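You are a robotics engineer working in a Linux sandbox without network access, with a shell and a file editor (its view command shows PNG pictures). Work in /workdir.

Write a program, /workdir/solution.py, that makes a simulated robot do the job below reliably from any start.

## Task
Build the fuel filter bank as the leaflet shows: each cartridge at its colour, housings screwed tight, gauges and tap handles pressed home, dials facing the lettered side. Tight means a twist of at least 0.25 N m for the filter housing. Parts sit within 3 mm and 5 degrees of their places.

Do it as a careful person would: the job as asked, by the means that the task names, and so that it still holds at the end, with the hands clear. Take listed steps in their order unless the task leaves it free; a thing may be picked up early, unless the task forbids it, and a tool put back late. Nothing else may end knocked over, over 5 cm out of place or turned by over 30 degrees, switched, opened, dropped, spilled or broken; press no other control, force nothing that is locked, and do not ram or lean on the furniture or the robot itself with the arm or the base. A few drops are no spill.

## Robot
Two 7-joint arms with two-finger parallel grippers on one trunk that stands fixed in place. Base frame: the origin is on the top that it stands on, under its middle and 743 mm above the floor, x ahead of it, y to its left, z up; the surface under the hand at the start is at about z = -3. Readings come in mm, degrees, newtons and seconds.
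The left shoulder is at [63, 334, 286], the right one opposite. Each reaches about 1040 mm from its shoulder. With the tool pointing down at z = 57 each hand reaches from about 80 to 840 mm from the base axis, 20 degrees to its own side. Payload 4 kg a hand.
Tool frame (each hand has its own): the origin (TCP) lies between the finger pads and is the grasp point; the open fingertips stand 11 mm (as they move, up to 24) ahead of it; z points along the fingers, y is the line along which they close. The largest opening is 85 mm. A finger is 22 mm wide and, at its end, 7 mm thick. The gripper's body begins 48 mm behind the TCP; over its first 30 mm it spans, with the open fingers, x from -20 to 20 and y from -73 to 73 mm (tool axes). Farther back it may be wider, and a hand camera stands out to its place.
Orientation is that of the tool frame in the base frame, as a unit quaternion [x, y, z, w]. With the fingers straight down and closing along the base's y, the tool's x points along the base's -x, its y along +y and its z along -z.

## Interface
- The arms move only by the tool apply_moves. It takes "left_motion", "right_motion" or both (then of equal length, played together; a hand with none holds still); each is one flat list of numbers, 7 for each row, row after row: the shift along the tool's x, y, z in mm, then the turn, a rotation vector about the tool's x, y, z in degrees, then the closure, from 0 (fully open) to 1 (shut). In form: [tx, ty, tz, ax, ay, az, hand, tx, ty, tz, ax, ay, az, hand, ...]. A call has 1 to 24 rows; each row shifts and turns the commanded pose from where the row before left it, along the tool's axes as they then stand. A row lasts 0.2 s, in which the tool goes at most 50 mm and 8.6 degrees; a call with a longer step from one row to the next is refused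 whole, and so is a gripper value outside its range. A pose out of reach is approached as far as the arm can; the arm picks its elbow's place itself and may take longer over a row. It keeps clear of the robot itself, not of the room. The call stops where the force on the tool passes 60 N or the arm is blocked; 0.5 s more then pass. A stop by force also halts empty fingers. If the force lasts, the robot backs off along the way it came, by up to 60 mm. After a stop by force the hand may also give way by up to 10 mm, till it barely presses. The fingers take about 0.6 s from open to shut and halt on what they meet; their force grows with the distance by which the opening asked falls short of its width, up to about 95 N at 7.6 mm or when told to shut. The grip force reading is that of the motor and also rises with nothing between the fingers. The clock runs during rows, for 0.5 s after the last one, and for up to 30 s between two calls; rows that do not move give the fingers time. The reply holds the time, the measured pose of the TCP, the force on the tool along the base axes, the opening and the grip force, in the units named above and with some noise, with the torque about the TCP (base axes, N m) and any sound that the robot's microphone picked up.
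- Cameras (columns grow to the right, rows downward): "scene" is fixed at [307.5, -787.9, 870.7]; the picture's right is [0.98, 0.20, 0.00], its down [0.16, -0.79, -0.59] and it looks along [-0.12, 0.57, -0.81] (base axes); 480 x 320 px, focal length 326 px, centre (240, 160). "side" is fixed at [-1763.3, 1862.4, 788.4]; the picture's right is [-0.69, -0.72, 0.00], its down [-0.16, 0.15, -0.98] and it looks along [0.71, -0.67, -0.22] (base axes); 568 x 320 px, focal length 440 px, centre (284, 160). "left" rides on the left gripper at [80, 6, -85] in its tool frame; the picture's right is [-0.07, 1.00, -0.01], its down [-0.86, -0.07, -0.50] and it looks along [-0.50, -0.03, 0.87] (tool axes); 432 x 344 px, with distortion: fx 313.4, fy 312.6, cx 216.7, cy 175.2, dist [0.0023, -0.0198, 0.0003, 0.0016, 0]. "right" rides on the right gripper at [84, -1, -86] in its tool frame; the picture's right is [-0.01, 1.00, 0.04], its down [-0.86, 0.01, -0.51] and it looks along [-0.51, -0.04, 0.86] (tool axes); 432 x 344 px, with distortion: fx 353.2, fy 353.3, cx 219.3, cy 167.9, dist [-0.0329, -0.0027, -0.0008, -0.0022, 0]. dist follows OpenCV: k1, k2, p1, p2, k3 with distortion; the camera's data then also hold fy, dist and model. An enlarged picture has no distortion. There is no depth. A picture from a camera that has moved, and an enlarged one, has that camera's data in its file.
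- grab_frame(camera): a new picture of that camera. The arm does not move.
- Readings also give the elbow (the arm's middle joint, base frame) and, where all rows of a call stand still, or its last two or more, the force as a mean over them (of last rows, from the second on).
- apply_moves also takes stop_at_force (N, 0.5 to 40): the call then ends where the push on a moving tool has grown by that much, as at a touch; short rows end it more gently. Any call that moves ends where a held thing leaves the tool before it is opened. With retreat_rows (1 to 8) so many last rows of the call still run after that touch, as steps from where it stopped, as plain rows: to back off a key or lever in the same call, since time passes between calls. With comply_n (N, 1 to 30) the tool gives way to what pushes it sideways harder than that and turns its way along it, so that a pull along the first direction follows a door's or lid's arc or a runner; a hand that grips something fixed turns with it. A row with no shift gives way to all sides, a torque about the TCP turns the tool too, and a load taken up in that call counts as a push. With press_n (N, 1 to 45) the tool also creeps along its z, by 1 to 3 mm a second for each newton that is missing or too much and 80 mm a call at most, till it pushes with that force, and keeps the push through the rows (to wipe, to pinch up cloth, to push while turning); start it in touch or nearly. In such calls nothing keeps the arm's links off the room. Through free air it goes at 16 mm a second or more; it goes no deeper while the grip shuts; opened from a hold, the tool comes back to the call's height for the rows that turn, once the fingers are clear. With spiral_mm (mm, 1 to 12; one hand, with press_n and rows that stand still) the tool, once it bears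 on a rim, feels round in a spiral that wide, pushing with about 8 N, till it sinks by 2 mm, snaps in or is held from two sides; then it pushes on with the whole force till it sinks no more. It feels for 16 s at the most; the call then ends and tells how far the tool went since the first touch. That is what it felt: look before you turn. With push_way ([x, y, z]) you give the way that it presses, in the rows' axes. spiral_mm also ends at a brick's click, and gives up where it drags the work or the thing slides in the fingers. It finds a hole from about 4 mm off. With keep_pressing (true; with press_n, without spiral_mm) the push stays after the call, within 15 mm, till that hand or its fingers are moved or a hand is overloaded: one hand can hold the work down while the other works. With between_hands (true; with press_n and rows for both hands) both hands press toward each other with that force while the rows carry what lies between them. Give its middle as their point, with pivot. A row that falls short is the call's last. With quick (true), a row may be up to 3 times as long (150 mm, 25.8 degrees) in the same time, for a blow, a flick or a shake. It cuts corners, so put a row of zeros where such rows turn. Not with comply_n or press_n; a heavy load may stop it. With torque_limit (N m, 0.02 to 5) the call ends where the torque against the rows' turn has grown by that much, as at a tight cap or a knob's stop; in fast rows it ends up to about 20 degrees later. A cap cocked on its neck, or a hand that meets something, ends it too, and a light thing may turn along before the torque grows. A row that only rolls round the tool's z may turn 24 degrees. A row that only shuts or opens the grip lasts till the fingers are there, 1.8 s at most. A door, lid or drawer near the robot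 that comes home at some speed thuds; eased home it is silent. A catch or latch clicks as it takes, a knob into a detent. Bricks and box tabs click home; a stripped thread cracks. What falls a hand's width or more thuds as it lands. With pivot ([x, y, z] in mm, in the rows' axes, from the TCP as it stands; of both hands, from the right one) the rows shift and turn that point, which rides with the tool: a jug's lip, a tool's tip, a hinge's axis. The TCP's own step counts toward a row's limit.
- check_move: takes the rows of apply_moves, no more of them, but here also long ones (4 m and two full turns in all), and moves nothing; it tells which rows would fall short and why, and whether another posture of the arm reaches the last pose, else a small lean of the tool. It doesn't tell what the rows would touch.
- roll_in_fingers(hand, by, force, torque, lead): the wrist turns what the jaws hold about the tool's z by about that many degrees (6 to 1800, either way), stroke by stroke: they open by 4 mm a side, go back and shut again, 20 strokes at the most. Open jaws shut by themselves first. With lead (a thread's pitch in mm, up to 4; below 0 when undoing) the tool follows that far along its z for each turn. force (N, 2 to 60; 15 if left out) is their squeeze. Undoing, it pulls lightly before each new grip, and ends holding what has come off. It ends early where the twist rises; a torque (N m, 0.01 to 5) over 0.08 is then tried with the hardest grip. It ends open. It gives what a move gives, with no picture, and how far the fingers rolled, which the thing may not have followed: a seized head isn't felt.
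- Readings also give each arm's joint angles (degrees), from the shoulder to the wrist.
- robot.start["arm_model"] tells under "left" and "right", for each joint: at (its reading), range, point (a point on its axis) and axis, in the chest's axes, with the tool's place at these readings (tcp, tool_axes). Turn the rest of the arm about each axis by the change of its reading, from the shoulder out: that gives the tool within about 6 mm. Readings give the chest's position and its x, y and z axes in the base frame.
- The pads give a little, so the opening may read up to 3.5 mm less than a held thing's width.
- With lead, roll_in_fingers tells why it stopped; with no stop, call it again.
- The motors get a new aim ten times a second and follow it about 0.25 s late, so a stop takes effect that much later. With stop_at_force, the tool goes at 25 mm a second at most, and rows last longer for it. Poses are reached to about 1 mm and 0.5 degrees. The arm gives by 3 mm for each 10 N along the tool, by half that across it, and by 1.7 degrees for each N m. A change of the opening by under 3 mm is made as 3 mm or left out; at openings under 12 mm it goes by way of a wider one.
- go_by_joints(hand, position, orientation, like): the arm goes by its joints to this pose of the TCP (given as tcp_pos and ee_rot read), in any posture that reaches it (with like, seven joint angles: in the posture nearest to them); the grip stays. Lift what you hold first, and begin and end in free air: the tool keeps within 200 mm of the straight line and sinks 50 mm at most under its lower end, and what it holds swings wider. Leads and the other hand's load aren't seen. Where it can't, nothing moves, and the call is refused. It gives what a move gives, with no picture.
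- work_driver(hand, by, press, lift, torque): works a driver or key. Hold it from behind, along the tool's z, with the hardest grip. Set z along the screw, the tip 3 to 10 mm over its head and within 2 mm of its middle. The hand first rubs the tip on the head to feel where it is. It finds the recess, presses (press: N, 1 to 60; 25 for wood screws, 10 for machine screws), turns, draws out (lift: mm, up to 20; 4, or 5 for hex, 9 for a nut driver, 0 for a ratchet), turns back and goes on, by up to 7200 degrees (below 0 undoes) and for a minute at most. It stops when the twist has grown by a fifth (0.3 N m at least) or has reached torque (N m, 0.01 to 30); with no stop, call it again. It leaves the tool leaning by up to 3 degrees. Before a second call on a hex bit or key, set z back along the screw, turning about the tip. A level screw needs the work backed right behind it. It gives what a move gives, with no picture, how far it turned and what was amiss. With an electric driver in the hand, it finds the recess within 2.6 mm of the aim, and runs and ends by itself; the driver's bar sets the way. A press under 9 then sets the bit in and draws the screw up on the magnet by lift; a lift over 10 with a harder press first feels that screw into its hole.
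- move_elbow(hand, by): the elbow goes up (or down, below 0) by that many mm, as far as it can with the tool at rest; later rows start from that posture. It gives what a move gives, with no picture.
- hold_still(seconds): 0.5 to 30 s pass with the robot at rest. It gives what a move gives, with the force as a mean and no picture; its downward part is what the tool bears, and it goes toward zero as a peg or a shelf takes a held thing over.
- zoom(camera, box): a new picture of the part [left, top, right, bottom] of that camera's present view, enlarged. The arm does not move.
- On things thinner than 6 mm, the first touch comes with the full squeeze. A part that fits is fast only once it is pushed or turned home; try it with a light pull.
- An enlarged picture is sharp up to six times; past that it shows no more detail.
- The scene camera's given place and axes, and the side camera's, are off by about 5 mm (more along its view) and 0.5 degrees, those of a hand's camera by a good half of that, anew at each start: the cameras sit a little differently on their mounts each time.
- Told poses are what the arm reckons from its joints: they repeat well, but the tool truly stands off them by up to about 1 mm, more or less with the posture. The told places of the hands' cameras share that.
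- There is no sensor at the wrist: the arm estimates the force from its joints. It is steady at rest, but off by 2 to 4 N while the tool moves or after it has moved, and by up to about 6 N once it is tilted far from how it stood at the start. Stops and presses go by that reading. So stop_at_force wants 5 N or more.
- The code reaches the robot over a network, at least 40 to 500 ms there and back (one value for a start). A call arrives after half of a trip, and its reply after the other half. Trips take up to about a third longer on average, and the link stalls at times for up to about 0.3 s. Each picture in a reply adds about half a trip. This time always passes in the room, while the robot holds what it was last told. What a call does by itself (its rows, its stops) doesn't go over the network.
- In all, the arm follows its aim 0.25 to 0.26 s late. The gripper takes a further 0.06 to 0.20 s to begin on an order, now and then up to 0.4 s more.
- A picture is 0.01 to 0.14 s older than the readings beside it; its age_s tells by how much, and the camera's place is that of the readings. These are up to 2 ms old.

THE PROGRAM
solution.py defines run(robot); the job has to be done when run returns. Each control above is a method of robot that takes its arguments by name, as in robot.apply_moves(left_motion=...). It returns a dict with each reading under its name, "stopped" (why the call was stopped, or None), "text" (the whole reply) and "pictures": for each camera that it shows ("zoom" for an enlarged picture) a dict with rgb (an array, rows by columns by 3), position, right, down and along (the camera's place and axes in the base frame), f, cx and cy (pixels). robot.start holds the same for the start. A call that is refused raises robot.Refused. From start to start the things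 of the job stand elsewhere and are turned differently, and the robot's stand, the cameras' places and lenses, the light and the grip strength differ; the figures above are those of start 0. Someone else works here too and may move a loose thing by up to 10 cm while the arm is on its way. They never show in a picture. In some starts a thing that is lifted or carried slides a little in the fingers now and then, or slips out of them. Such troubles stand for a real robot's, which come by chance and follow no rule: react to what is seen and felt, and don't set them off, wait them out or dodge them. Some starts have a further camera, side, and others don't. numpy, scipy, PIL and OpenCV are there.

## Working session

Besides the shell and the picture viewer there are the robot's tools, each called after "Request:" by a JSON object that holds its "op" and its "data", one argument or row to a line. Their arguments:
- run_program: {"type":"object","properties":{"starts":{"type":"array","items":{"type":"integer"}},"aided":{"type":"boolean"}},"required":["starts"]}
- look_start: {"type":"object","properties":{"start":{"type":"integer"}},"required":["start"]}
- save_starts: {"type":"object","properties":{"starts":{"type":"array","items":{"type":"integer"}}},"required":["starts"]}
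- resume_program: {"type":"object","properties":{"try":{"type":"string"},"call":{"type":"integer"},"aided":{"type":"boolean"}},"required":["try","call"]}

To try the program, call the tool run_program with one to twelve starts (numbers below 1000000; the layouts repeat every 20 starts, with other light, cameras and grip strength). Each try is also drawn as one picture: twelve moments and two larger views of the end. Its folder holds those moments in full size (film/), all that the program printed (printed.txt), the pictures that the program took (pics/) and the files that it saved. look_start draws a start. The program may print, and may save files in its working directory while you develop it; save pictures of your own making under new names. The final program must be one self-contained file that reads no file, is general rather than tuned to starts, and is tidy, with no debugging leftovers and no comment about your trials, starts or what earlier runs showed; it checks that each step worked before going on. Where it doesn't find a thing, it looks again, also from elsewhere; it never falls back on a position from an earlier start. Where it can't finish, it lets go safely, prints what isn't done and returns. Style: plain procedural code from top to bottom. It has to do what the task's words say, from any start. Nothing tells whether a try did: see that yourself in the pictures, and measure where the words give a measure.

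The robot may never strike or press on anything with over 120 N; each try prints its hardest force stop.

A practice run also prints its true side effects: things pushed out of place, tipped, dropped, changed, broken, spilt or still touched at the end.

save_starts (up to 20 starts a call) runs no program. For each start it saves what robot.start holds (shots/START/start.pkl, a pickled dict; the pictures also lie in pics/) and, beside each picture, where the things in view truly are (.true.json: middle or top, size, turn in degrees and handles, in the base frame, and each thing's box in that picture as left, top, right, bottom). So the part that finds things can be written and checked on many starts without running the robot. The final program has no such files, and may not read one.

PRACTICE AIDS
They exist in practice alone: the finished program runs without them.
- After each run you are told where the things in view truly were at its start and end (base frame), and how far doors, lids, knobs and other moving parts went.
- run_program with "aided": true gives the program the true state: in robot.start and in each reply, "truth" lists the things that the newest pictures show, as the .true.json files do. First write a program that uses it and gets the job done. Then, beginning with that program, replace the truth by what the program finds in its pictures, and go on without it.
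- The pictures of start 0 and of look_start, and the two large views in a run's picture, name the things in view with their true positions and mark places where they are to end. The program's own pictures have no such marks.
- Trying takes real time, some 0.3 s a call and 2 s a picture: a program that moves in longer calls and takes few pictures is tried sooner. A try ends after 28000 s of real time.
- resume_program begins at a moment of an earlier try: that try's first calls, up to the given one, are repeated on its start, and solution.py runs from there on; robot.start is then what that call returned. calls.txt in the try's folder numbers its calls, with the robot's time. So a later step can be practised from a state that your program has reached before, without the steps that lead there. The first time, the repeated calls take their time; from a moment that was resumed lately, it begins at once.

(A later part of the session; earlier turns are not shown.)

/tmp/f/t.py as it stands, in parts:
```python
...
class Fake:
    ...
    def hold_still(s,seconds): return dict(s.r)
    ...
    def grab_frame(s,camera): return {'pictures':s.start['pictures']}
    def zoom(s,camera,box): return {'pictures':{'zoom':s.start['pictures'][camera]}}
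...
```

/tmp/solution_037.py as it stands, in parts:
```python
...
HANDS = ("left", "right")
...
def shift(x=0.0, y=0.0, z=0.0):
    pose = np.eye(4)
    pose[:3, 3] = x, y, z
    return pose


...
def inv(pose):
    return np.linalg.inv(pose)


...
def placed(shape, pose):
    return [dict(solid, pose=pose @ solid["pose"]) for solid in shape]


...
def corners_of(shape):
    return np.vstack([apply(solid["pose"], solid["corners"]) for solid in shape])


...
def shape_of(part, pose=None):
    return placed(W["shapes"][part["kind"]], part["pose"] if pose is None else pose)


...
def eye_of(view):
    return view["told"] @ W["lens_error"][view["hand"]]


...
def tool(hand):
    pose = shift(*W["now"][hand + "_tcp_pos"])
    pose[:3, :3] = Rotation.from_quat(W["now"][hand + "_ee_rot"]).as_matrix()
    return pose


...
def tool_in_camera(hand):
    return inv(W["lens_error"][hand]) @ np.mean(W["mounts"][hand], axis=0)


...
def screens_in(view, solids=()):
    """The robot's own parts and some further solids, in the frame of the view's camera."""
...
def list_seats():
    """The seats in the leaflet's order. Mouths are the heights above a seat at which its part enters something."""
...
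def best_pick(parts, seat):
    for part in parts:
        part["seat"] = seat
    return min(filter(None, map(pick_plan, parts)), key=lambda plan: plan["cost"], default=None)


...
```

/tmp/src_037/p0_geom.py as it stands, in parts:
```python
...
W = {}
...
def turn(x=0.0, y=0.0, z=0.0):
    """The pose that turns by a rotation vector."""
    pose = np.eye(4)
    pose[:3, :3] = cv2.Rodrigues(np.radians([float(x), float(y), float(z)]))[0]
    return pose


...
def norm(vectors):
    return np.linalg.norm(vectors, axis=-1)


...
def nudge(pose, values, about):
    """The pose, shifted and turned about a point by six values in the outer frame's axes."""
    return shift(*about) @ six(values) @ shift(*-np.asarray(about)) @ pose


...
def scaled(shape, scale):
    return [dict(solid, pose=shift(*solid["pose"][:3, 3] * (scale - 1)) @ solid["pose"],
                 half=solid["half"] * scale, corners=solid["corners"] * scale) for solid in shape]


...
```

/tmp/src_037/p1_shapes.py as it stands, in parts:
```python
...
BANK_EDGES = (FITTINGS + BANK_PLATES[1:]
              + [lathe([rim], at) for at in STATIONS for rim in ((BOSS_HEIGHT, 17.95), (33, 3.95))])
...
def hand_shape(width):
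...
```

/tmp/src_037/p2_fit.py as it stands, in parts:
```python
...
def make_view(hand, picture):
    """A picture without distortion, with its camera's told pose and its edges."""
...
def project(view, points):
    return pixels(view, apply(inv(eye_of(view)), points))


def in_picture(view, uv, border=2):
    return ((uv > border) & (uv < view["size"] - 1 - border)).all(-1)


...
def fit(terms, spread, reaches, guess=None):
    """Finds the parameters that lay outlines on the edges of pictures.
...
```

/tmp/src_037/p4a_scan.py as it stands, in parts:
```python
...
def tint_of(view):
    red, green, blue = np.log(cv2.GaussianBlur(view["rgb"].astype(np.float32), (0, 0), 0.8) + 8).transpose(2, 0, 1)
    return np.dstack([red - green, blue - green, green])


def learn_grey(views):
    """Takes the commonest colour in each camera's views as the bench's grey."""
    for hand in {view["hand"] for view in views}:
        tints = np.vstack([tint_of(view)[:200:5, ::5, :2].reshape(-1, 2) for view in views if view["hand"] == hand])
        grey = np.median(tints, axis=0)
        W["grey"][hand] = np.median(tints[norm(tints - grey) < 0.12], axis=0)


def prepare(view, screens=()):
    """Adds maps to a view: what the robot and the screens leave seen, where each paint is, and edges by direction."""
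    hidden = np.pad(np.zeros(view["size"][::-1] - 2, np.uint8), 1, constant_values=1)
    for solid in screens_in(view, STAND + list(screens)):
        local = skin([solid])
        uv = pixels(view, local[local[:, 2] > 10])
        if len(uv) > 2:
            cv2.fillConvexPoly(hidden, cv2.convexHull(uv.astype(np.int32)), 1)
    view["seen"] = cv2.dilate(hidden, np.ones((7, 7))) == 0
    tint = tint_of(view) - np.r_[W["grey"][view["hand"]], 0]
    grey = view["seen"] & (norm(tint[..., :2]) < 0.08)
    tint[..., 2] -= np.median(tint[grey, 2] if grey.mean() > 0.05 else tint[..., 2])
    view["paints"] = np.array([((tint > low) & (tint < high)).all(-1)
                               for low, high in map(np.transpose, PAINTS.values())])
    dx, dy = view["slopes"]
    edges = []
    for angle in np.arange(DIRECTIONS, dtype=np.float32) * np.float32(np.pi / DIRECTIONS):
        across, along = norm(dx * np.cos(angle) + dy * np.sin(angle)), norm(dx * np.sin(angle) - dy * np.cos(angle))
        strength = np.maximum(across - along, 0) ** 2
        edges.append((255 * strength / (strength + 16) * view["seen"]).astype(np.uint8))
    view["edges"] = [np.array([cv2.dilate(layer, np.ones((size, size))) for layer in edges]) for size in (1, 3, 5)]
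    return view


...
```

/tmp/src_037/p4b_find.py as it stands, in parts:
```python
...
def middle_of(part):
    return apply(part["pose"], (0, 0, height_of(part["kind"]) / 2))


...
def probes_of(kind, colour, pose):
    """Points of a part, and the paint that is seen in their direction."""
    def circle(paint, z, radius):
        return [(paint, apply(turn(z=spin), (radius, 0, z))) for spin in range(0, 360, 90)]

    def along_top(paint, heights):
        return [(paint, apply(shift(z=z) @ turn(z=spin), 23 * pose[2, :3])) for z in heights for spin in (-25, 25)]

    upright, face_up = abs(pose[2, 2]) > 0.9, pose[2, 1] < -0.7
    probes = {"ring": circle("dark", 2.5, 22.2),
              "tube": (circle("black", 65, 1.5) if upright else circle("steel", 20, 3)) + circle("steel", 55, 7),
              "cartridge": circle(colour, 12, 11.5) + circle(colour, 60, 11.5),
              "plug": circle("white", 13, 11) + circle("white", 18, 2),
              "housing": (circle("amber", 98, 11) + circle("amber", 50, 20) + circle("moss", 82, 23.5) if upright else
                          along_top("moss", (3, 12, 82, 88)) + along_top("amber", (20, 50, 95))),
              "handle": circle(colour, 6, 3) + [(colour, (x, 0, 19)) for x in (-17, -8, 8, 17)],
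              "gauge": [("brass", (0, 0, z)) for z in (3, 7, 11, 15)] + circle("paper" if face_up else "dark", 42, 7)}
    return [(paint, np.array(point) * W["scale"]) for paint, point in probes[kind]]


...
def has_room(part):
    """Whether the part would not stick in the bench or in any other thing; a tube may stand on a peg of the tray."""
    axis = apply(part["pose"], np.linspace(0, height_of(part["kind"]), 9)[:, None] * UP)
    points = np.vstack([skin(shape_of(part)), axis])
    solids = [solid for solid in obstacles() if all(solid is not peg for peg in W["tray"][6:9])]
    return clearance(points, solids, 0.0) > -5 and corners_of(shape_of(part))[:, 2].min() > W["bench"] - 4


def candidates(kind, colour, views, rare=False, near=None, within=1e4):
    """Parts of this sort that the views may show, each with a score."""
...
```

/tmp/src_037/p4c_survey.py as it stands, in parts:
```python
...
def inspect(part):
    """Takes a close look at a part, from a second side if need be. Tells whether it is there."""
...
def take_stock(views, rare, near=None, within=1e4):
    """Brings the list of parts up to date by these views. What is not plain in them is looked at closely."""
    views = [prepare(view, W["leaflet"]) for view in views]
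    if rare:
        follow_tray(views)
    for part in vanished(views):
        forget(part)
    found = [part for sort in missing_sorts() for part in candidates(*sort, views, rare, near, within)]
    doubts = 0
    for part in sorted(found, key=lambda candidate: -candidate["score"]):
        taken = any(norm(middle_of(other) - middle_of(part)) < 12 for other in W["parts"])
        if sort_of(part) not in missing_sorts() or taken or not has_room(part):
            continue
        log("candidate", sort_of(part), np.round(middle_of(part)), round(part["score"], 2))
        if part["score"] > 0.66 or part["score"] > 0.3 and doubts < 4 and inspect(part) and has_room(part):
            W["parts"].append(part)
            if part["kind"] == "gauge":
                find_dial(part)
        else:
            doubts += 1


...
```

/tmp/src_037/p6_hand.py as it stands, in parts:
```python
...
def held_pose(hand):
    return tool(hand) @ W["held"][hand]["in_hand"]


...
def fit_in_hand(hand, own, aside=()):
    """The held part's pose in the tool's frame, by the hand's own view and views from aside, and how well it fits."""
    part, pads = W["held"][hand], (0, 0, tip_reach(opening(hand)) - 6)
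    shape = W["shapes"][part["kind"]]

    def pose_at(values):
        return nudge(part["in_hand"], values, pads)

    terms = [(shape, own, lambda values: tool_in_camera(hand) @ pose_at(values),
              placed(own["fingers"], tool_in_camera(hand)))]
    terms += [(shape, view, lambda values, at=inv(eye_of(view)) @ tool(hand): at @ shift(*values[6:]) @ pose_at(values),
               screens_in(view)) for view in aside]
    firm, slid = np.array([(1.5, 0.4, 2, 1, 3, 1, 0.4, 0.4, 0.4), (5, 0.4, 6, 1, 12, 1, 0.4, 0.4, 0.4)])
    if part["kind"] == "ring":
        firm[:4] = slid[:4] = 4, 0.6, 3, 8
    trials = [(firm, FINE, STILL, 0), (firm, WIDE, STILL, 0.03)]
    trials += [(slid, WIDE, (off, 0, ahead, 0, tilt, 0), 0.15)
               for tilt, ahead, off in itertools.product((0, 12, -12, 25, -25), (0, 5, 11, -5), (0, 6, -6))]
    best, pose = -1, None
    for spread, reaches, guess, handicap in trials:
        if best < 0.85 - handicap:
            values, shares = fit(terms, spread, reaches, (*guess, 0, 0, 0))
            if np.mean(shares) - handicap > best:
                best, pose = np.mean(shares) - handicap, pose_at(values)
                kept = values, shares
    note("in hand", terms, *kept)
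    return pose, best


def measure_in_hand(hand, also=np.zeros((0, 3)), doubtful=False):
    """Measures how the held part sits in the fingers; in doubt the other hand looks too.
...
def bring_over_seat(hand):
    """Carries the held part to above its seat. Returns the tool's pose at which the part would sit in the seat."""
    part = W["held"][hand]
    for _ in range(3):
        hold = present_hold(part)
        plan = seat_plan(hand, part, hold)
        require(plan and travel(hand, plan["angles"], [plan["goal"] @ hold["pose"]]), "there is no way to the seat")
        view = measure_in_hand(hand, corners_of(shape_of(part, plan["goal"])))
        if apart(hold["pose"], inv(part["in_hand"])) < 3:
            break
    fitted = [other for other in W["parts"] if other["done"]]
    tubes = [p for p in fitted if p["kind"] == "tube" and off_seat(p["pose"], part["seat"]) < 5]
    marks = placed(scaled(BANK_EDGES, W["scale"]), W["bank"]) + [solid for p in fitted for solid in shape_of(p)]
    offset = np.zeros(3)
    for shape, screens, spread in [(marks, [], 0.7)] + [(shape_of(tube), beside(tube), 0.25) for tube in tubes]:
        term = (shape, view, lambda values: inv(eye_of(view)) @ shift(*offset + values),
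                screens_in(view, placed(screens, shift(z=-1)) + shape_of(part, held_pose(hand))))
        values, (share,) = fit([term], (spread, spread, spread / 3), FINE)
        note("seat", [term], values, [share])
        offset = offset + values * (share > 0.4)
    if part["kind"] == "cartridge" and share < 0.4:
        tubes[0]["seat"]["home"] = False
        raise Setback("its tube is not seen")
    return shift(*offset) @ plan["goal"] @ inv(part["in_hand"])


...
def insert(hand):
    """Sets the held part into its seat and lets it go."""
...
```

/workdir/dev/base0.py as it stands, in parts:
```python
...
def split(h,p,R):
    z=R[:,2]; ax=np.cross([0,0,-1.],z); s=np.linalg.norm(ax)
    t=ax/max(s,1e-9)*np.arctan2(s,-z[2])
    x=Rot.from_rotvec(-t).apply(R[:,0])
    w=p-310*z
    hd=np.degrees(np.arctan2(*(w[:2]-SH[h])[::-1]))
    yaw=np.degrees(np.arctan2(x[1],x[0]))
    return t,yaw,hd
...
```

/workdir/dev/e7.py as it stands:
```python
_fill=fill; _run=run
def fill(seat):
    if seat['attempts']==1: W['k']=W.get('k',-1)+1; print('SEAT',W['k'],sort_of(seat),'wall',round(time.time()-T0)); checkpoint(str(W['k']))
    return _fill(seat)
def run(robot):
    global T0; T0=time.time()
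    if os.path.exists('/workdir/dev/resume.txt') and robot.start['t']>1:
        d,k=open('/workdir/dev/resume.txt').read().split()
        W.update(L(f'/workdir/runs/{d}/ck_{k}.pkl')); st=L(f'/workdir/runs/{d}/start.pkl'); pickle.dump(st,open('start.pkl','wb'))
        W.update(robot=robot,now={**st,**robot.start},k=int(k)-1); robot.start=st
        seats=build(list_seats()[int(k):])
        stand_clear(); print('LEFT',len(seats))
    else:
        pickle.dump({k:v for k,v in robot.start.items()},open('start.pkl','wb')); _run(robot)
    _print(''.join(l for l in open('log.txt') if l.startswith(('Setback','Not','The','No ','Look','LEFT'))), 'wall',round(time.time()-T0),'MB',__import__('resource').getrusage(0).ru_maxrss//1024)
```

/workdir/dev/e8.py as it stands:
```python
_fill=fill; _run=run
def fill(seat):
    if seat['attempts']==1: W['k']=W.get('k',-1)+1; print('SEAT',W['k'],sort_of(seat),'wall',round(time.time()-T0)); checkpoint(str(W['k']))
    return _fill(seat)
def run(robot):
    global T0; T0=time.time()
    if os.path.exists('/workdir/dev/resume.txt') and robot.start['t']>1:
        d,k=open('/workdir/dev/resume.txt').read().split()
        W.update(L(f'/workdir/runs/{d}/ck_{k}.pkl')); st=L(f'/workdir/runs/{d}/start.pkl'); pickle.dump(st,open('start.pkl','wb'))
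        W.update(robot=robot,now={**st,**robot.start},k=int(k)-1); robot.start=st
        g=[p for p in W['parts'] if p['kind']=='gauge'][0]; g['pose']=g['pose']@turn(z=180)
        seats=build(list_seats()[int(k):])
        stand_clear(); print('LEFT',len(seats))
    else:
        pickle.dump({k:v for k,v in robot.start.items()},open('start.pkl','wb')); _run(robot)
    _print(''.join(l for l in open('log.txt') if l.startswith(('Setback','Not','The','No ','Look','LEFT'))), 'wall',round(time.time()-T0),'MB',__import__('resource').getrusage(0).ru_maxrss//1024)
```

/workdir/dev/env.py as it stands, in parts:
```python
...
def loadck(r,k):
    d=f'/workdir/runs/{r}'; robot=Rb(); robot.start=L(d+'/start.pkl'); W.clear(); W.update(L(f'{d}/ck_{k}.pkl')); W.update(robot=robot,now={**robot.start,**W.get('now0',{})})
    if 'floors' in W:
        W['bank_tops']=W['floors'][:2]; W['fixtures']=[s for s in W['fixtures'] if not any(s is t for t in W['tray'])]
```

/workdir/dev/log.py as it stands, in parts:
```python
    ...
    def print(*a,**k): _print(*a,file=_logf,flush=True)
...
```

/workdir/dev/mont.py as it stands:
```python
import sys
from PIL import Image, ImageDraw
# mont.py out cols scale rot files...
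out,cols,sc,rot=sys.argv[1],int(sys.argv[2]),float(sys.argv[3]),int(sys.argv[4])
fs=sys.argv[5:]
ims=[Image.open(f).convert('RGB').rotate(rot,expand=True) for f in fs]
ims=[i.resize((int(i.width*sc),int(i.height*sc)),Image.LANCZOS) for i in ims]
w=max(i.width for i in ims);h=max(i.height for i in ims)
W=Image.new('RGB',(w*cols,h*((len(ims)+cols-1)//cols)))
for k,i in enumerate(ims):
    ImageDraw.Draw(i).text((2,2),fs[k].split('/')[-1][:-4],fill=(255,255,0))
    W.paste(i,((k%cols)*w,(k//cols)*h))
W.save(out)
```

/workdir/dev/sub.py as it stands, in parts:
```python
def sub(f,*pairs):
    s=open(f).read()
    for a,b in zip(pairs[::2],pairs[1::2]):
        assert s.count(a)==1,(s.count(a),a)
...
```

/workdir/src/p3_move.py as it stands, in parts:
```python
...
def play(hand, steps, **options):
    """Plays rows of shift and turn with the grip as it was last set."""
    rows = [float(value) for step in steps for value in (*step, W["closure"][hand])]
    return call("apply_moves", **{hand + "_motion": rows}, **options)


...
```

View /workdir/v/m.png

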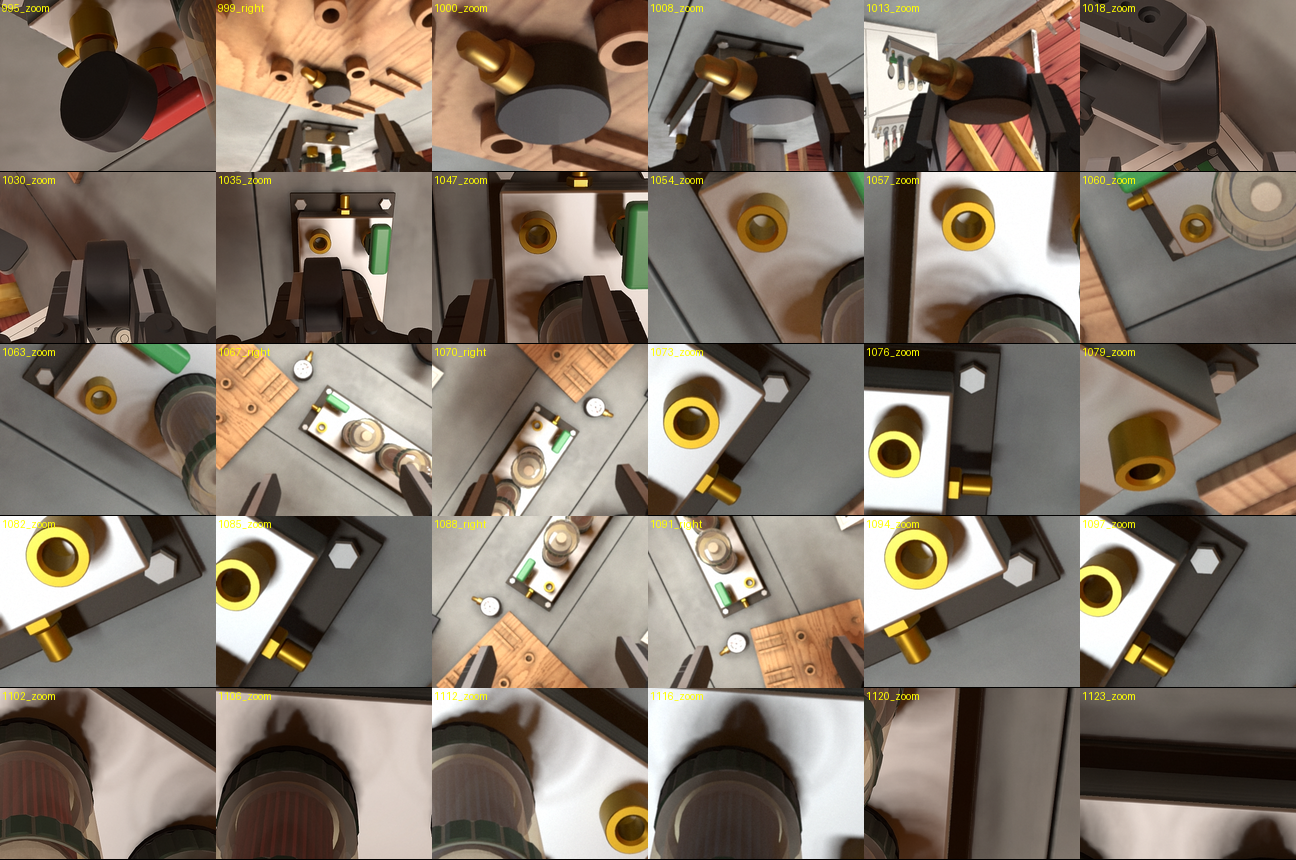

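```bash
cd /workdir && P=runs/037_start109/pics; ls $P | grep png | sort -n | awk -F_ '$1>=925 && $1<=999' | tr '\n' ' '; python3 dev/mont.py v/m.png 3 1 0 $(for n in 1008 1013 1018 1030 1035; do echo $P/${n}_zoom.png; done) $P/1067_right.png; grep -n "zoom\|grab" runs/037_start109/calls.txt | awk -F: '$1>900 && $1<1030' | awk '{print $1,$2,$4}' | tr '\n' ';'; sed -n 950,1005p runs/037_start109/calls.txt | tr '\n' ';' | sed 's/apply_moves/am/g; s/ s / /g'
```

```text
935_left.png 936_zoom.png 944_zoom.png 947_zoom.png 952_zoom.png 961_zoom.png 967_zoom.png 979_zoom.png 995_zoom.png 999_right.png 904:904 1873.0 zoom;909:909 1892.7 zoom;921:921 1908.7 zoom;937:937 1940.4 zoom;941:941 1950.1 grab_frame;942:942 1950.3 zoom;950:950 1962.1 zoom;955:955 1973.1 zoom;960:960 1984.8 zoom;971:971 1997.3 zoom;976:976 2018.7 zoom;988:988 2034.3 zoom;995:995 2050.1 zoom;998:998 2056.2 zoom;1001:1001 2069.8 zoom;1004:1004 2084.6 zoom;1007:1007 2105.4 grab_frame;1010:1010 2122.6 grab_frame;1013:1013 2136.1 zoom;1016:1016 2139.6 zoom;1019:1019 2144.2 zoom;1022:1022 2148.9 zoom;1025:1025 2152.4 zoom;1028:1028 2160.8 grab_frame;950 1962.1 zoom;951 1965.1 go_by_joints;952 1967.8 go_by_joints;953 1971.9 go_by_joints;954 1973.0 hold_still;955 1973.1 zoom;956 1974.5 am;957 1982.6 go_by_joints;958 1983.6 am;959 1984.7 hold_still;960 1984.8 zoom;961 1986.9 am;962 1988.7 am;963 1989.5 am;964 1990.6 hold_still;965 1991.4 am;966 1992.5 hold_still;967 1993.5 am;968 1994.5 am;969 1996.1 am;970 1997.2 hold_still;971 1997.3 zoom;972 2002.2 go_by_joints;973 2015.7 go_by_joints;974 2017.5 go_by_joints;975 2018.6 hold_still;976 2018.7 zoom;977 2021.0 am;978 2021.8 am;979 2022.9 hold_still;980 2025.1 am;981 2026.3 am;982 2027.5 hold_still;983 2029.2 am;984 2030.7 am;985 2032.3 am;986 2033.1 am;987 2034.2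 hold_still;988 2034.3 zoom;989 2036.1 go_by_joints;990 2039.2 go_by_joints;991 2042.5 go_by_joints;992 2047.7 go_by_joints;993 2048.9 am;994 2050.0 hold_still;995 2050.1 zoom;996 2055.0 go_by_joints;997 2056.1 hold_still;998 2056.2 zoom;999 2068.6 go_by_joints;1000 2069.7 hold_still;1001 2069.8 zoom;1002 2083.4 go_by_joints;1003 2084.5 hold_still;1004 2084.6 zoom;1005 2104.2 go_by_joints;
```

View /workdir/v/m.png

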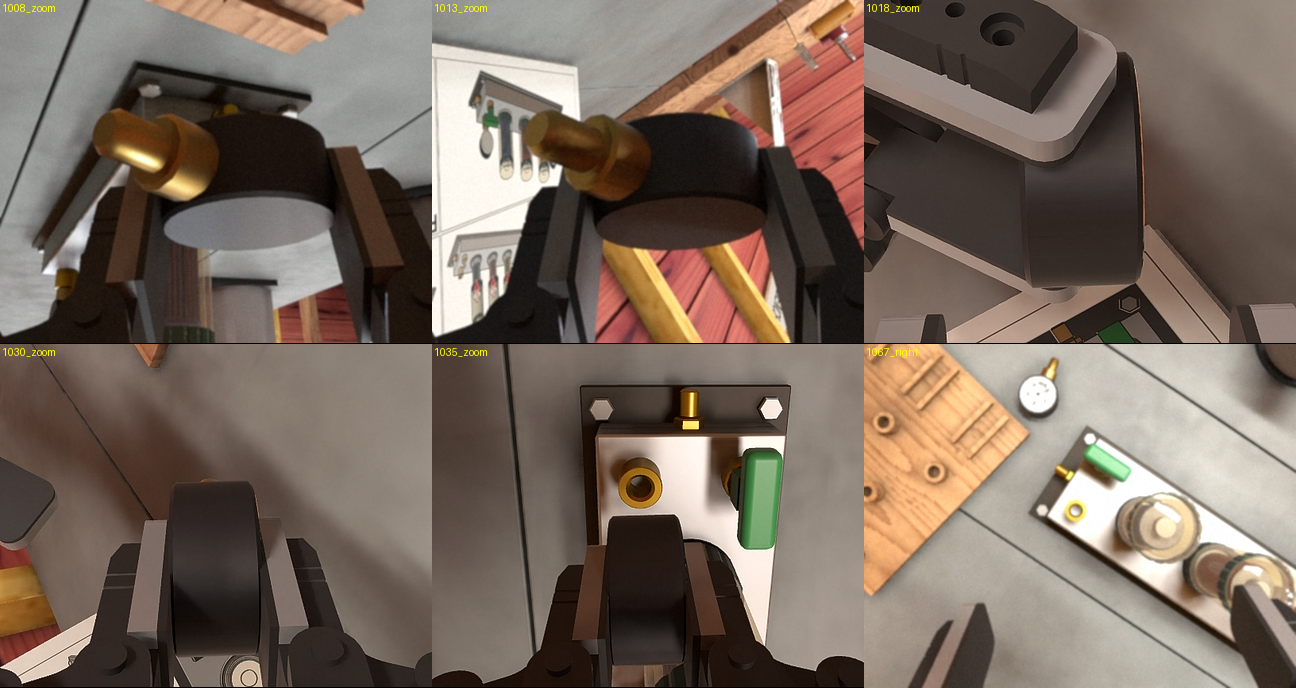

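```bash
cd /workdir && cat > solution.py <<'EOF'
import numpy as np
def run(robot):
    r=robot.start
    for h in ('left','right'): print(h,r[h+'_tcp_pos'],r[h+'_ee_rot'],r[h+'_gripper_width'],r[h+'_grasp_force'])
    for c in ('scene','left','right'):
        q=robot.grab_frame(camera=c)
        for t in q.get('truth',[]):
            if 'gauge' in t['name']: print(c,t)
EOF
cat > dev/t_dialup.py <<'EOF'
exec(open('/workdir/dev/env.py').read())
import json
loadck('030_start49',18)
def pv(run,name):
    p=json.load(open(f'runs/{run}/pics/{name}.json')); p['rgb']=np.array(Image.open(f'runs/{run}/pics/{name}.png').convert('RGB'))
    v=make_view(name.split('_')[1],p); v['fingers']=hand_shape(85.2)[6:]; v['arms']=[]; return v
run='037_start109'
names=[f[:-4] for f in sorted(os.listdir(f'runs/{run}/pics')) if f.endswith(('left.png','right.png')) and 10<int(f.split('_')[0])<110]
learn_grey([pv(run,n) for n in names])
for n,uv in (('1067_right',(174,50)),):
    v=prepare(pv(run,n)); t=tint_of(v)-np.r_[W['grey']['right'],0]
    grey = v["seen"] & (norm(t[..., :2]) < 0.08); t[...,2]-=np.median(t[grey,2])
    print(np.round(t[uv[1]-6:uv[1]+7:6,uv[0]-6:uv[0]+7:6].reshape(-1,3),2))
EOF
python3 dev/t_dialup.py; grep -l "LOG dial -1.0\|LOG dial 1.0 \[.* 22" runs/*/log.txt
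```

```text
[[-0.04  0.06  0.32]
 [-0.04  0.06  0.32]
 [-0.02  0.05  0.3 ]
 [-0.04  0.06  0.32]
 [-0.01  0.04  0.15]
 [-0.04  0.06  0.32]
 [-0.04  0.06  0.31]
 [-0.04  0.06  0.32]
 [-0.04  0.05  0.27]]
runs/032_start45/log.txt
runs/036_start52/log.txt
```

Request:
{"op": "resume_program", "data": {
  "try": "037_start109",
  "call": 976,
  "aided": true
}}

```text
start 109: the program ran to its end; ended at 2019 s after 3 calls; force stops 0; side effects: fb gauge1 is still touched; picture: runs/038_start109/film.png
truly, at the start (base frame, mm): seal ring middle [251.0, -248.0, 11.0], turned 82.0 degrees; core tube middle [407.0, -296.0, 34.0], turned 134.0 degrees; coarse cartridge middle [238.0, 532.0, 25.0], turned 3.0 degrees; end plug middle [124.0, -139.0, 5.0], turned 158.0 degrees; seal ring middle [234.0, -314.0, 11.0], turned -96.0 degrees; core tube middle [405.0, -371.0, 34.0], turned 21.0 degrees; medium cartridge middle [315.0, 244.0, 25.0], turned -162.0 degrees; end plug middle [185.0, -129.0, 5.0], turned 148.0 degrees; seal ring middle [213.0, -381.0, 11.0], turned -95.0 degrees; core tube middle [360.0, -411.0, 34.0], turned -137.0 degrees; fine cartridge middle [178.0, 242.0, 25.0], turned -11.0 degrees; end plug middle [327.0, -185.0, 5.0], turned -61.0 degrees; filter housing middle [361.0, 402.0, 16.0], turned 88.0 degrees; filter housing middle [467.0, 301.0, 16.0], turned 9.0 degrees; filter housing middle [416.0, 233.0, 42.0], turned -98.0 degrees; pressure gauge middle [408.0, -210.0, 2.0], turned -128.0 degrees
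truly, at the end (base frame, mm): seal ring middle [254.0, -60.0, 28.0], turned 105.0 degrees; core tube middle [265.0, 91.0, 73.0], turned -153.0 degrees; coarse cartridge middle [265.0, 91.0, 73.0], turned -116.0 degrees; end plug middle [254.0, -60.0, 107.0], turned -144.0 degrees; seal ring middle [264.0, 91.0, 28.0], turned 18.0 degrees; core tube middle [260.0, 16.0, 73.0], turned 116.0 degrees; medium cartridge middle [260.0, 16.0, 73.0], turned -157.0 degrees; end plug middle [265.0, 90.0, 107.0], turned 134.0 degrees; seal ring middle [260.0, 16.0, 28.0], turned 36.0 degrees; core tube middle [254.0, -60.0, 73.0], turned -45.0 degrees; fine cartridge middle [254.0, -61.0, 73.0], turned 15.0 degrees; end plug middle [260.0, 17.0, 107.0], turned 3.0 degrees; filter housing middle [259.0, 16.0, 78.0], turned -169.0 degrees; filter housing middle [254.0, -60.0, 78.0], turned -166.0 degrees; filter housing middle [265.0, 91.0, 78.0], turned 102.0 degrees; pressure gauge middle [293.0, 146.0, 59.0], turned -95.0 degrees
left [273.6, -115.8, 135.3] [-0.686, 0.726, -0.036, -0.036] 18.3 17.2
right [187.1, -478.6, 400.4] [-0.599, 0.8, -0.043, 0.002] 51.1 0.1
scene {'name': 'pressure gauge', 'centre': [293.0, 146.0, 59.0], 'size': [39.0, 18.0, 61.0], 'yaw': -95.0, 'tilt': 0, 'foot_top_z': [29.0, 90.0]}
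left {'name': 'pressure gauge', 'centre': [293.0, 146.0, 59.0], 'size': [39.0, 18.0, 61.0], 'yaw': -95.0, 'tilt': 0, 'foot_top_z': [29.0, 90.0]}
right {'name': 'pressure gauge', 'centre': [293.0, 146.0, 59.0], 'size': [39.0, 18.0, 61.0], 'yaw': -95.0, 'tilt': 0, 'foot_top_z': [29.0, 90.0]}
```

```bash
cd /workdir && cat > solution.py <<'EOF'
import numpy as np
def run(robot):
    r=robot.start
    for c in ('scene','side'):
        try: p=robot.grab_frame(camera=c)['pictures'][c]
        except Exception as e: print(e); continue
        d=np.array([274,-116,118])-p['position']; z=d@p['along']; u=p['cx']+p['f']*(d@p['right'])/z; v=p['cy']+p['f']*(d@p['down'])/z
        w=max(80*p['f']/z,25); print(c,p['position'])
        robot.zoom(camera=c,box=[int(u-w),int(v-w*.7),int(u+w),int(v+w*.7)])
    from scipy.spatial.transform import Rotation as R
    for i in range(3):
        q=robot.hold_still(seconds=1); print(q['left_gripper_width'],q['left_grasp_force'])
EOF
grep -n "SEAT 1[78]" -A60 runs/030_start49/log.txt | grep -o "w1[0-9.]* g[0-9.]*" | uniq | tr '\n' ';'
```

```text
w18.4 g22.0;w18.4 g22.2;w18.4 g21.5;w18.4 g22.0;w18.4 g21.6;w18.4 g21.9;w18.4 g21.7;w18.4 g22.3;w18.4 g22.1;w18.4 g21.8;w18.4 g22.7;w18.8 g20.4;w18.4 g20.1;w18.4 g19.4;w18.4 g19.8;w18.4 g19.6;w18.4 g20.4;w18.4 g19.7;w18.4 g19.9;w18.4 g20.5;w18.4 g20.2;w18.4 g20.6;
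```

Request:
{"op": "resume_program", "data": {
  "try": "037_start109",
  "call": 976
}}

```text
start 109: the program ran to its end; ended at 2024 s after 7 calls; force stops 0; side effects: fb gauge1 is still touched; picture: runs/039_start109/film.png
truly, at the start (base frame, mm): seal ring middle [251.0, -248.0, 11.0], turned 82.0 degrees; core tube middle [407.0, -296.0, 34.0], turned 134.0 degrees; coarse cartridge middle [238.0, 532.0, 25.0], turned 3.0 degrees; end plug middle [124.0, -139.0, 5.0], turned 158.0 degrees; seal ring middle [234.0, -314.0, 11.0], turned -96.0 degrees; core tube middle [405.0, -371.0, 34.0], turned 21.0 degrees; medium cartridge middle [315.0, 244.0, 25.0], turned -162.0 degrees; end plug middle [185.0, -129.0, 5.0], turned 148.0 degrees; seal ring middle [213.0, -381.0, 11.0], turned -95.0 degrees; core tube middle [360.0, -411.0, 34.0], turned -137.0 degrees; fine cartridge middle [178.0, 242.0, 25.0], turned -11.0 degrees; end plug middle [327.0, -185.0, 5.0], turned -61.0 degrees; filter housing middle [361.0, 402.0, 16.0], turned 88.0 degrees; filter housing middle [467.0, 301.0, 16.0], turned 9.0 degrees; filter housing middle [416.0, 233.0, 42.0], turned -98.0 degrees; pressure gauge middle [408.0, -210.0, 2.0], turned -128.0 degrees
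truly, at the end (base frame, mm): seal ring middle [254.0, -60.0, 28.0], turned 105.0 degrees; coarse cartridge middle [265.0, 91.0, 73.0], turned -116.0 degrees; end plug middle [254.0, -60.0, 107.0], turned -144.0 degrees; medium cartridge middle [260.0, 16.0, 73.0], turned -157.0 degrees; end plug middle [265.0, 90.0, 107.0], turned 134.0 degrees; seal ring middle [260.0, 16.0, 28.0], turned 36.0 degrees; fine cartridge middle [254.0, -61.0, 73.0], turned 15.0 degrees; end plug middle [260.0, 17.0, 107.0], turned 3.0 degrees; filter housing middle [259.0, 16.0, 78.0], turned -169.0 degrees; filter housing middle [254.0, -60.0, 78.0], turned -166.0 degrees; filter housing middle [265.0, 91.0, 78.0], turned 102.0 degrees; pressure gauge middle [293.0, 146.0, 59.0], turned -95.0 degrees; red tap handle middle [245.0, 149.0, 50.0], turned 87.0 degrees; pressure gauge middle [274.0, -112.0, 109.0], turned -93.0 degrees; green tap handle middle [226.0, -115.0, 50.0], turned 86.0 degrees; filter parts board middle [315.0, -328.0, 5.0], turned -105.0 degrees
scene [150.6 885.5 671.3]
side [ 698.2 1216.2  628.4]
18.3 17.3
18.3 17.6
18.3 17.5
```

```bash
cd /workdir && ls runs/039_start109/pics | grep png; python3 dev/mont.py v/m.png 2 1 0 runs/039_start109/pics/*zoom.png; for r in runs/03[03]_*; do echo -n "$r "; grep "SEAT 1[78]" -A200 $r/log.txt | grep -o "w1[7-9][0-9.]* g[0-9.]*\|w20[0-9.]* g[0-9.]*" | sed -n '2p;$p' | tr '\n' ';'; echo; done
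```

```text
1037_zoom.png
1038_scene.png
1039_zoom.png
1040_side.png
1041_zoom.png
runs/030_start41 w19.5 g56.6;w19.5 g56.8;
runs/030_start43 w18.3 g42.9;w18.3 g42.3;
runs/030_start45 
runs/030_start46 w19.4 g70.4;w19.4 g73.2;
runs/030_start47 w20.9 g25.2;w20.9 g25.8;
runs/030_start49 w18.4 g22.2;w18.4 g20.6;
runs/030_start50 w19.6 g64.3;w19.6 g66.9;
runs/030_start51 w19.7 g75.2;w19.7 g67.4;
runs/030_start59 w19.5 g39.0;w19.5 g39.2;
runs/033_start52 w18.7 g70.4;w18.7 g69.2;
runs/033_start53 w18.8 g68.4;w18.8 g67.7;
runs/033_start54 w17.2 g58.6;w20.8 g80.8;
runs/033_start56 w19.2 g16.7;w19.2 g17.3;
runs/033_start57 w19.5 g47.0;w19.5 g46.7;
runs/033_start58 w18.9 g25.1;w18.9 g24.9;
runs/033_start64 w19.2 g31.0;w19.2 g32.1;
runs/033_start65 w18.8 g30.9;w18.8 g34.8;
runs/033_start71 w19.6 g42.7;w19.6 g43.0;
```

View /workdir/v/m.png

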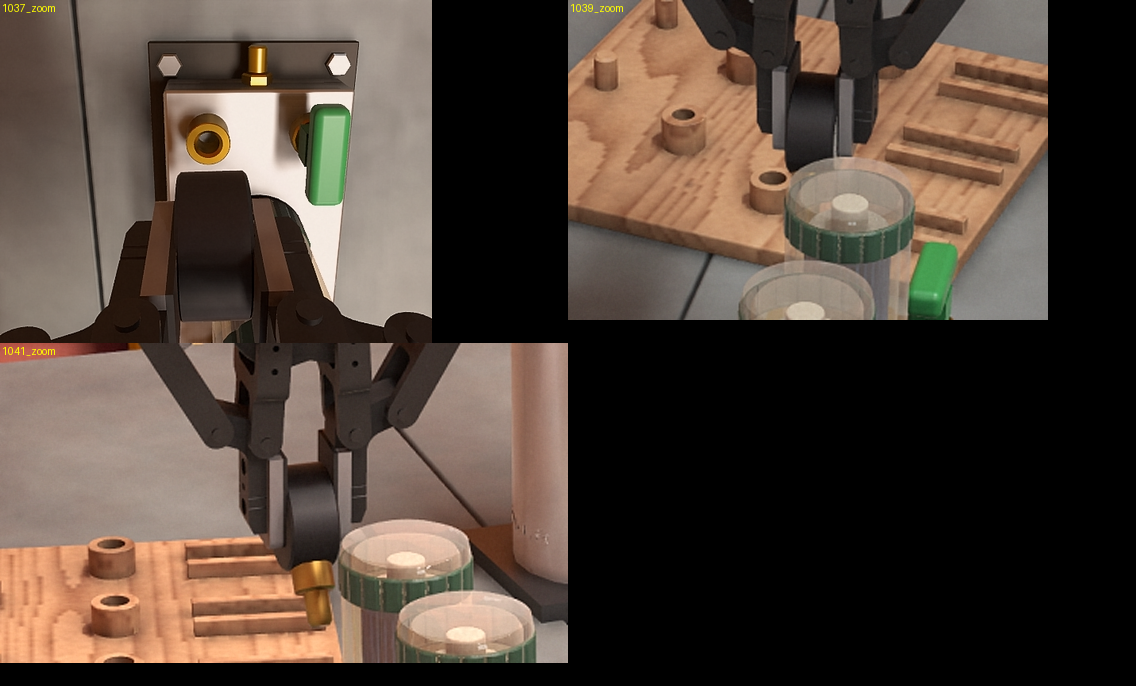

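```bash
cd /workdir && cp /tmp/solution_037.py solution.py && python3 - <<'EOF'
import glob,pickle,numpy as np
G=[]
for f in glob.glob('runs/0[23]*/ck_0.pkl'):
    try: w=pickle.load(open(f,'rb')); G+=list(w['grey'].values())
    except Exception as e: pass
G=np.array(G); print(len(G),G.min(0),G.max(0),np.percentile(G,(10,50,90),axis=0))
EOF
cat > /tmp/ed.py <<'EOF'
import sys; sys.path.insert(0,'/workdir/dev')
from sub import sub
sub('src/p4b_find.py','circle("paper" if face_up else "dark", 42, 7)','circle("white" if face_up else "dark", 42, 7)')
sub('src/p6_hand.py',
'''    terms = [(shape, own, lambda values: tool_in_camera(hand) @ pose_at(values),
              placed(own["fingers"], tool_in_camera(hand)))]
    terms += [(shape, view, lambda values, at=inv(eye_of(view)) @ tool(hand): at @ shift(*values[6:]) @ pose_at(values),
               screens_in(view)) for view in aside]
''','''    def seen_from(view, solids, screens=()):
        at = inv(eye_of(view)) @ tool(hand)
        return solids, view, lambda values: at @ shift(*values[6:]) @ pose_at(values), screens_in(view, screens)

    terms = [(shape, own, lambda values: tool_in_camera(hand) @ pose_at(values),
              placed(own["fingers"], tool_in_camera(hand)))] + [seen_from(view, shape) for view in aside]
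    if part["kind"] == "gauge" and part["hold"]["top"]:
        # Only the stem tells how far the round body has pivoted between the pads, so it counts double.
        terms += 2 * [seen_from(view, shape[:2], shape_of(part, held_pose(hand))[2:]) for view in aside]
''',
'''        view = measure_in_hand(hand, corners_of(shape_of(part, plan["goal"])))
''','''        view = measure_in_hand(hand, corners_of(shape_of(part, plan["goal"])), doubtful=part["kind"] == "gauge")
''')
EOF
python3 /tmp/ed.py
cat >> dev/t_dialup.py <<'EOF'
W['parts']=[p for p in W['parts'] if p['done']]
for ns in (('1067_right','1070_right'),('1088_right','1091_right')):
    V=[prepare(pv(run,n),W['leaflet']) for n in ns]
    C=sorted(candidates('gauge',None,V,True),key=lambda c:-c['score'])
    for c in C[:5]: print(np.round(middle_of(c)),round(c['score'],2),np.round(c['pose'][2,:3],1))
g=C[0]; W['parts'].append(g); W['held']={h:None for h in HANDS}
pl=best_pick([g],list_seats()[18]); print(pl and (pl['hand'],pl['cost']))
EOF
python3 dev/t_dialup.py | tail -11
```

```text
104 [-0.1064415  -0.18517113] [0.15607643 0.095222  ] [[-0.04891922 -0.11208303]
 [ 0.01077855 -0.04573917]
 [ 0.06339588 -0.00642104]]
[ 185. -207.    2.] 0.49 [ 0. -1.  0.]
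[290.  11.  56.] 0.42 [-0.  0.  1.]
[312. -11.   8.] 0.31 [-0.9  0.   0.4]
[307. -89.   8.] 0.31 [-0.9  0.   0.4]
[285. -68.  56.] 0.3 [-0. -0.  1.]
[ 267. -150.    8.] 0.62 [-0.9 -0.   0.4]
[ 182. -211.    2.] 0.53 [ 0. -1.  0.]
[291.   1.  56.] 0.51 [ 0. -0.  1.]
[ 227. -147.    8.] 0.5 [-0.9  0.   0.4]
[312.  27.  12.] 0.39 [-0.9  0.   0.4]
None
```

```bash
cd /workdir && cat > /tmp/ed.py <<'EOF'
import sys; sys.path.insert(0,'/workdir/dev')
from sub import sub
sub('src/p4a_scan.py','''    view["paints"] = np.array(''','''    tint[(view["rgb"] > 240).all(-1), :2] = 0
    view["paints"] = np.array(''')
EOF
python3 /tmp/ed.py; sed -n 1,94p src/p4b_find.py
cat > dev/t_dialup.py <<'EOF'
exec(open('/workdir/dev/env.py').read())
import json
loadck('030_start49',18)
def pv(run,name):
    p=json.load(open(f'runs/{run}/pics/{name}.json')); p['rgb']=np.array(Image.open(f'runs/{run}/pics/{name}.png').convert('RGB'))
    v=make_view(name.split('_')[1],p); v['fingers']=hand_shape(85.2)[6:]; v['arms']=[]; return v
run='037_start109'
names=[f[:-4] for f in sorted(os.listdir(f'runs/{run}/pics')) if f.endswith(('left.png','right.png')) and 10<int(f.split('_')[0])<110]
A=[pv(run,n) for n in names]; learn_grey(A)
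marks=placed(scaled(BANK_EDGES, W["scale"]), W["bank"])
T=[(marks,v,lambda x,v=v: inv(v['told']@nudge(np.eye(4),x,(0,0,0))),[]) for v in A if v['hand']=='right' and in_picture(v,project(v,W['bank'][:3,3]))]
val,sh=fit(T,(2,2,2,.4,.4,.4),(8,6,4,3,2,2)); print(val,sh); W['lens_error']['right']=nudge(np.eye(4),val,(0,0,0))
W['parts']=[p for p in W['parts'] if p['done']]
for ns in (('1088_right','1091_right'),('1067_right','1070_right')):
    V=[prepare(pv(run,n),W['leaflet']) for n in ns]
    C=sorted(candidates('gauge',None,V,True),key=lambda c:-c['score'])
    for c in C[:4]: print(np.round(middle_of(c)),round(c['score'],2),np.round(c['pose'][2,:3],1))
g=C[0]; W['parts'].append(g); W['held']={h:None for h in HANDS}
pl=best_pick([g],list_seats()[18]); print(pl and (pl['hand'],pl['cost']))
EOF
python3 dev/t_dialup.py | tail -11
```

```text
# ---------------------------------------------------------------- finding the bank, the tray and the leaflet

# Search widths of fits, in pixels.
FINE = (8, 5, 3, 2, 2)
WIDE = (16, 12) + FINE


def showing(views, shape, pose, share):
    return [view for view in views if edge_match(view, shape, pose)[1][0] > share]


def slide_to_fit(views, shape, pose, spread):
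    """Fits the place, the heading and the scale of a thing that stands level."""
    def moved(values):
        return pose @ shift(*values[:3]) @ turn(z=values[3]) @ magnify(1 + values[4])

    terms = [(shape, view, lambda values, eye=inv(eye_of(view)): eye @ moved(values), screens_in(view, STAND))
             for view in showing(views, shape, pose, 0.1)]
    return moved(fit(terms, spread, FINE)[0])


def find_fixture(name, views, plates, shape, probes, rests, spots, spread):
    """The pose and scale of a large thing: searched for by its paint and its plates, then fitted with its shape."""
    found = []
    for rest in rests:
        ahead = spots
        for probe in (probes[::3], probes):
            ahead = ahead[pooled([paint_match(view, probe, rest, ahead) for view in views]) > 0.4]
        if len(ahead):
            middle = np.median(ahead, axis=0)
            scores = pooled([edge_match(view, plates, shift(*middle) @ rest, ahead - middle, 2, 60) for view in views])
            scores *= 1 + pooled([paint_match(view, probes, rest, ahead) for view in views])
            found.append((scores.max(), shift(*ahead[np.argmax(scores)]) @ rest))
    poses = [slide_to_fit(views, shape, pose, spread) for _, pose in sorted(found, key=lambda item: -item[0])[:6]]
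    scores = [likeness(views, shape, probes, pose) for pose in poses]
    log(name, np.round(scores, 2), [np.round(p[:2, 3]) for p in poses])
    require(max(scores, default=0) > 0.25, f"the {name} is not seen")
    pose = slide_to_fit(views, shape, poses[np.argmax(scores)], spread)
    scale = norm(pose[:3, 0])
    log(name, "scale", scale, pose[:3, 3], heading(pose[:3, 0]))
    return pose @ magnify(1 / scale), scale


def find_bank(views):
    probes = ([("tan", at[:3, 3] + (side, 0, 9)) for at in TAPS + SOCKETS for side in (-7, 7)]
              + [("dark", (x, y, -29.4)) for x in (-80, 80) for y in (-50, 50)]
              + [("steel", (x, 0, 0)) for x in (-110, 110)])
    rests = [turn(z=spin) @ magnify(scale) @ shift(z=BANK_HEIGHT)
             for spin in range(-117, -62, 3) for scale in np.arange(0.9, 1.24, 0.04)]
    spots = grid(range(140, 440, 5), range(-480, 481, 5), W["bench"])
    W["bank"], W["scale"] = find_fixture("bank", views, BANK_PLATES, BANK_EDGES, probes, rests, spots,
                                         (5, 5, 6, 2, 0.04))


def pad_term(view, error):
    """A term for fit() that lays the open pads on a view; error(parameters) is how the camera sits off its place."""
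    mount = np.mean(W["mounts"][view["hand"]], axis=0)
    return pad_edges(), view, lambda values: inv(error(values)) @ mount, []


def calibrate_on_pads(views):
    """A first measure of how a camera sits, from its views of its own finger pads."""
    terms, spread = [pad_term(view, six) for view in views], (3, 3, 4, 0.1, 0.1, 0.3)
    across, along = np.arange(-7.5, 8, 2.5), range(-12, 13, 3)
    tries = [fit(terms, spread, (16, 12, 8, 5, 3), (*offset, 0, 0, 0))
             for offset in itertools.product(across, across, along)]
    tries = [fit(terms, spread, FINE, values) for values, _ in sorted(tries, key=lambda t: -sum(t[1]))[:20]]
    values, _ = max(tries, key=lambda t: sum(t[1]))
    log("pads", np.round(values, 2), np.round(_, 2), sum(norm(t[0] - values) < 0.5 for t in tries))
    W["lens_error"][views[0]["hand"]] = six(values)


def calibrate(views, pad_views):
    """Fits the bank's pose and scale and how each camera sits, to views of the bank and of the finger pads."""
    bank = W["bank"] @ magnify(W["scale"])
    errors = {"left": lambda values: six(values[7:13]), "right": lambda values: six(values[13:19])}

    def bank_at(values):
        return bank @ six(values) @ magnify(1 + values[6])

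    terms = [(BANK_EDGES, view, lambda values, v=view: inv(v["told"] @ errors[v["hand"]](values)) @ bank_at(values),
              screens_in(view, STAND)) for view in showing(views, BANK_EDGES, bank, 0.25)]
    terms += [pad_term(view, errors[view["hand"]]) for view in pad_views]
    guess = np.concatenate([np.zeros(7)] + [np.r_[e[:3, 3], turn_of(e)] for e in map(W["lens_error"].get, HANDS)])
    spread = (5, 5, 8, 0.05, 0.05, 2, 0.04) + (3, 3, 4, 0.3, 0.3, 0.3) * 2
    values, shares = fit(terms, spread, (8, 8) + FINE, guess)
    note("calibrate", terms, values, shares)
    require(np.median(shares) > 0.55, "the bank is not clearly seen")
    W["lens_error"] = {hand: errors[hand](values) for hand in HANDS}
    W["scale"] = norm(bank_at(values)[:3, 0])
    W["bank"] = bank_at(values) @ magnify(1 / W["scale"])
    W["bench"] = W["bank"][2, 3] - BANK_HEIGHT * W["scale"]
    W["shapes"] = {kind: scaled(shape, W["scale"]) for kind, shape in SHAPES.items()}

[-0.63 -1.2  -1.11  0.03  0.04 -0.07] [0.9192364170337739, 0.8826979472140762]
[ 270. -147.   12.] 0.61 [-0.9 -0.   0.4]
[ 183. -206.    1.] 0.57 [ 0. -1. -0.]
[291.   3.  57.] 0.49 [ 0. -0.  1.]
[284. -69.  56.] 0.48 [ 0. -0.  1.]
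[ 183. -206.    2.] 0.6 [ 0. -1.  0.]
[ 270. -146.   11.] 0.55 [-0.9 -0.1  0.4]
[284. -69.  57.] 0.43 [-0.   0.1  1. ]
[ 234. -127.   56.] 0.42 [0. 0. 1.]
('left', np.float64(125.39852516897953))
```

```bash
cd /workdir && cat > /tmp/ed.py <<'EOF'
import sys; sys.path.insert(0,'/workdir/dev')
from sub import sub
sub('src/p4c_survey.py','''        if part["score"] > 0.66 or part["score"] > 0.3 and doubts < 4 and inspect(part) and has_room(part):''',
'''        if part["score"] > 0.66 or part["score"] > 0.3 and doubts < 4 + 4 * rare and inspect(part) and has_room(part):''')
EOF
python3 /tmp/ed.py; cp dev/e7.py dev/e8.py; cat >> dev/e8.py <<'EOF'
_insert=insert
def insert(hand):
    p=W['held'][hand]
    if p['kind']=='gauge' and W['k']==18 and p['seat']['attempts']==1 and abs(W['bank'][1,3]-15.5)>5:
        th=20 if int(W['bank'][1,3]/7)%2 else -20; c=41.7*W['scale']
        p['in_hand']=p['in_hand']@shift(z=c)@turn(y=th)@shift(z=-c); print('CORRUPT',th)
    return _insert(hand)
EOF
bash dev/mk.sh dev/e8.py
```

```text
(no output)
```

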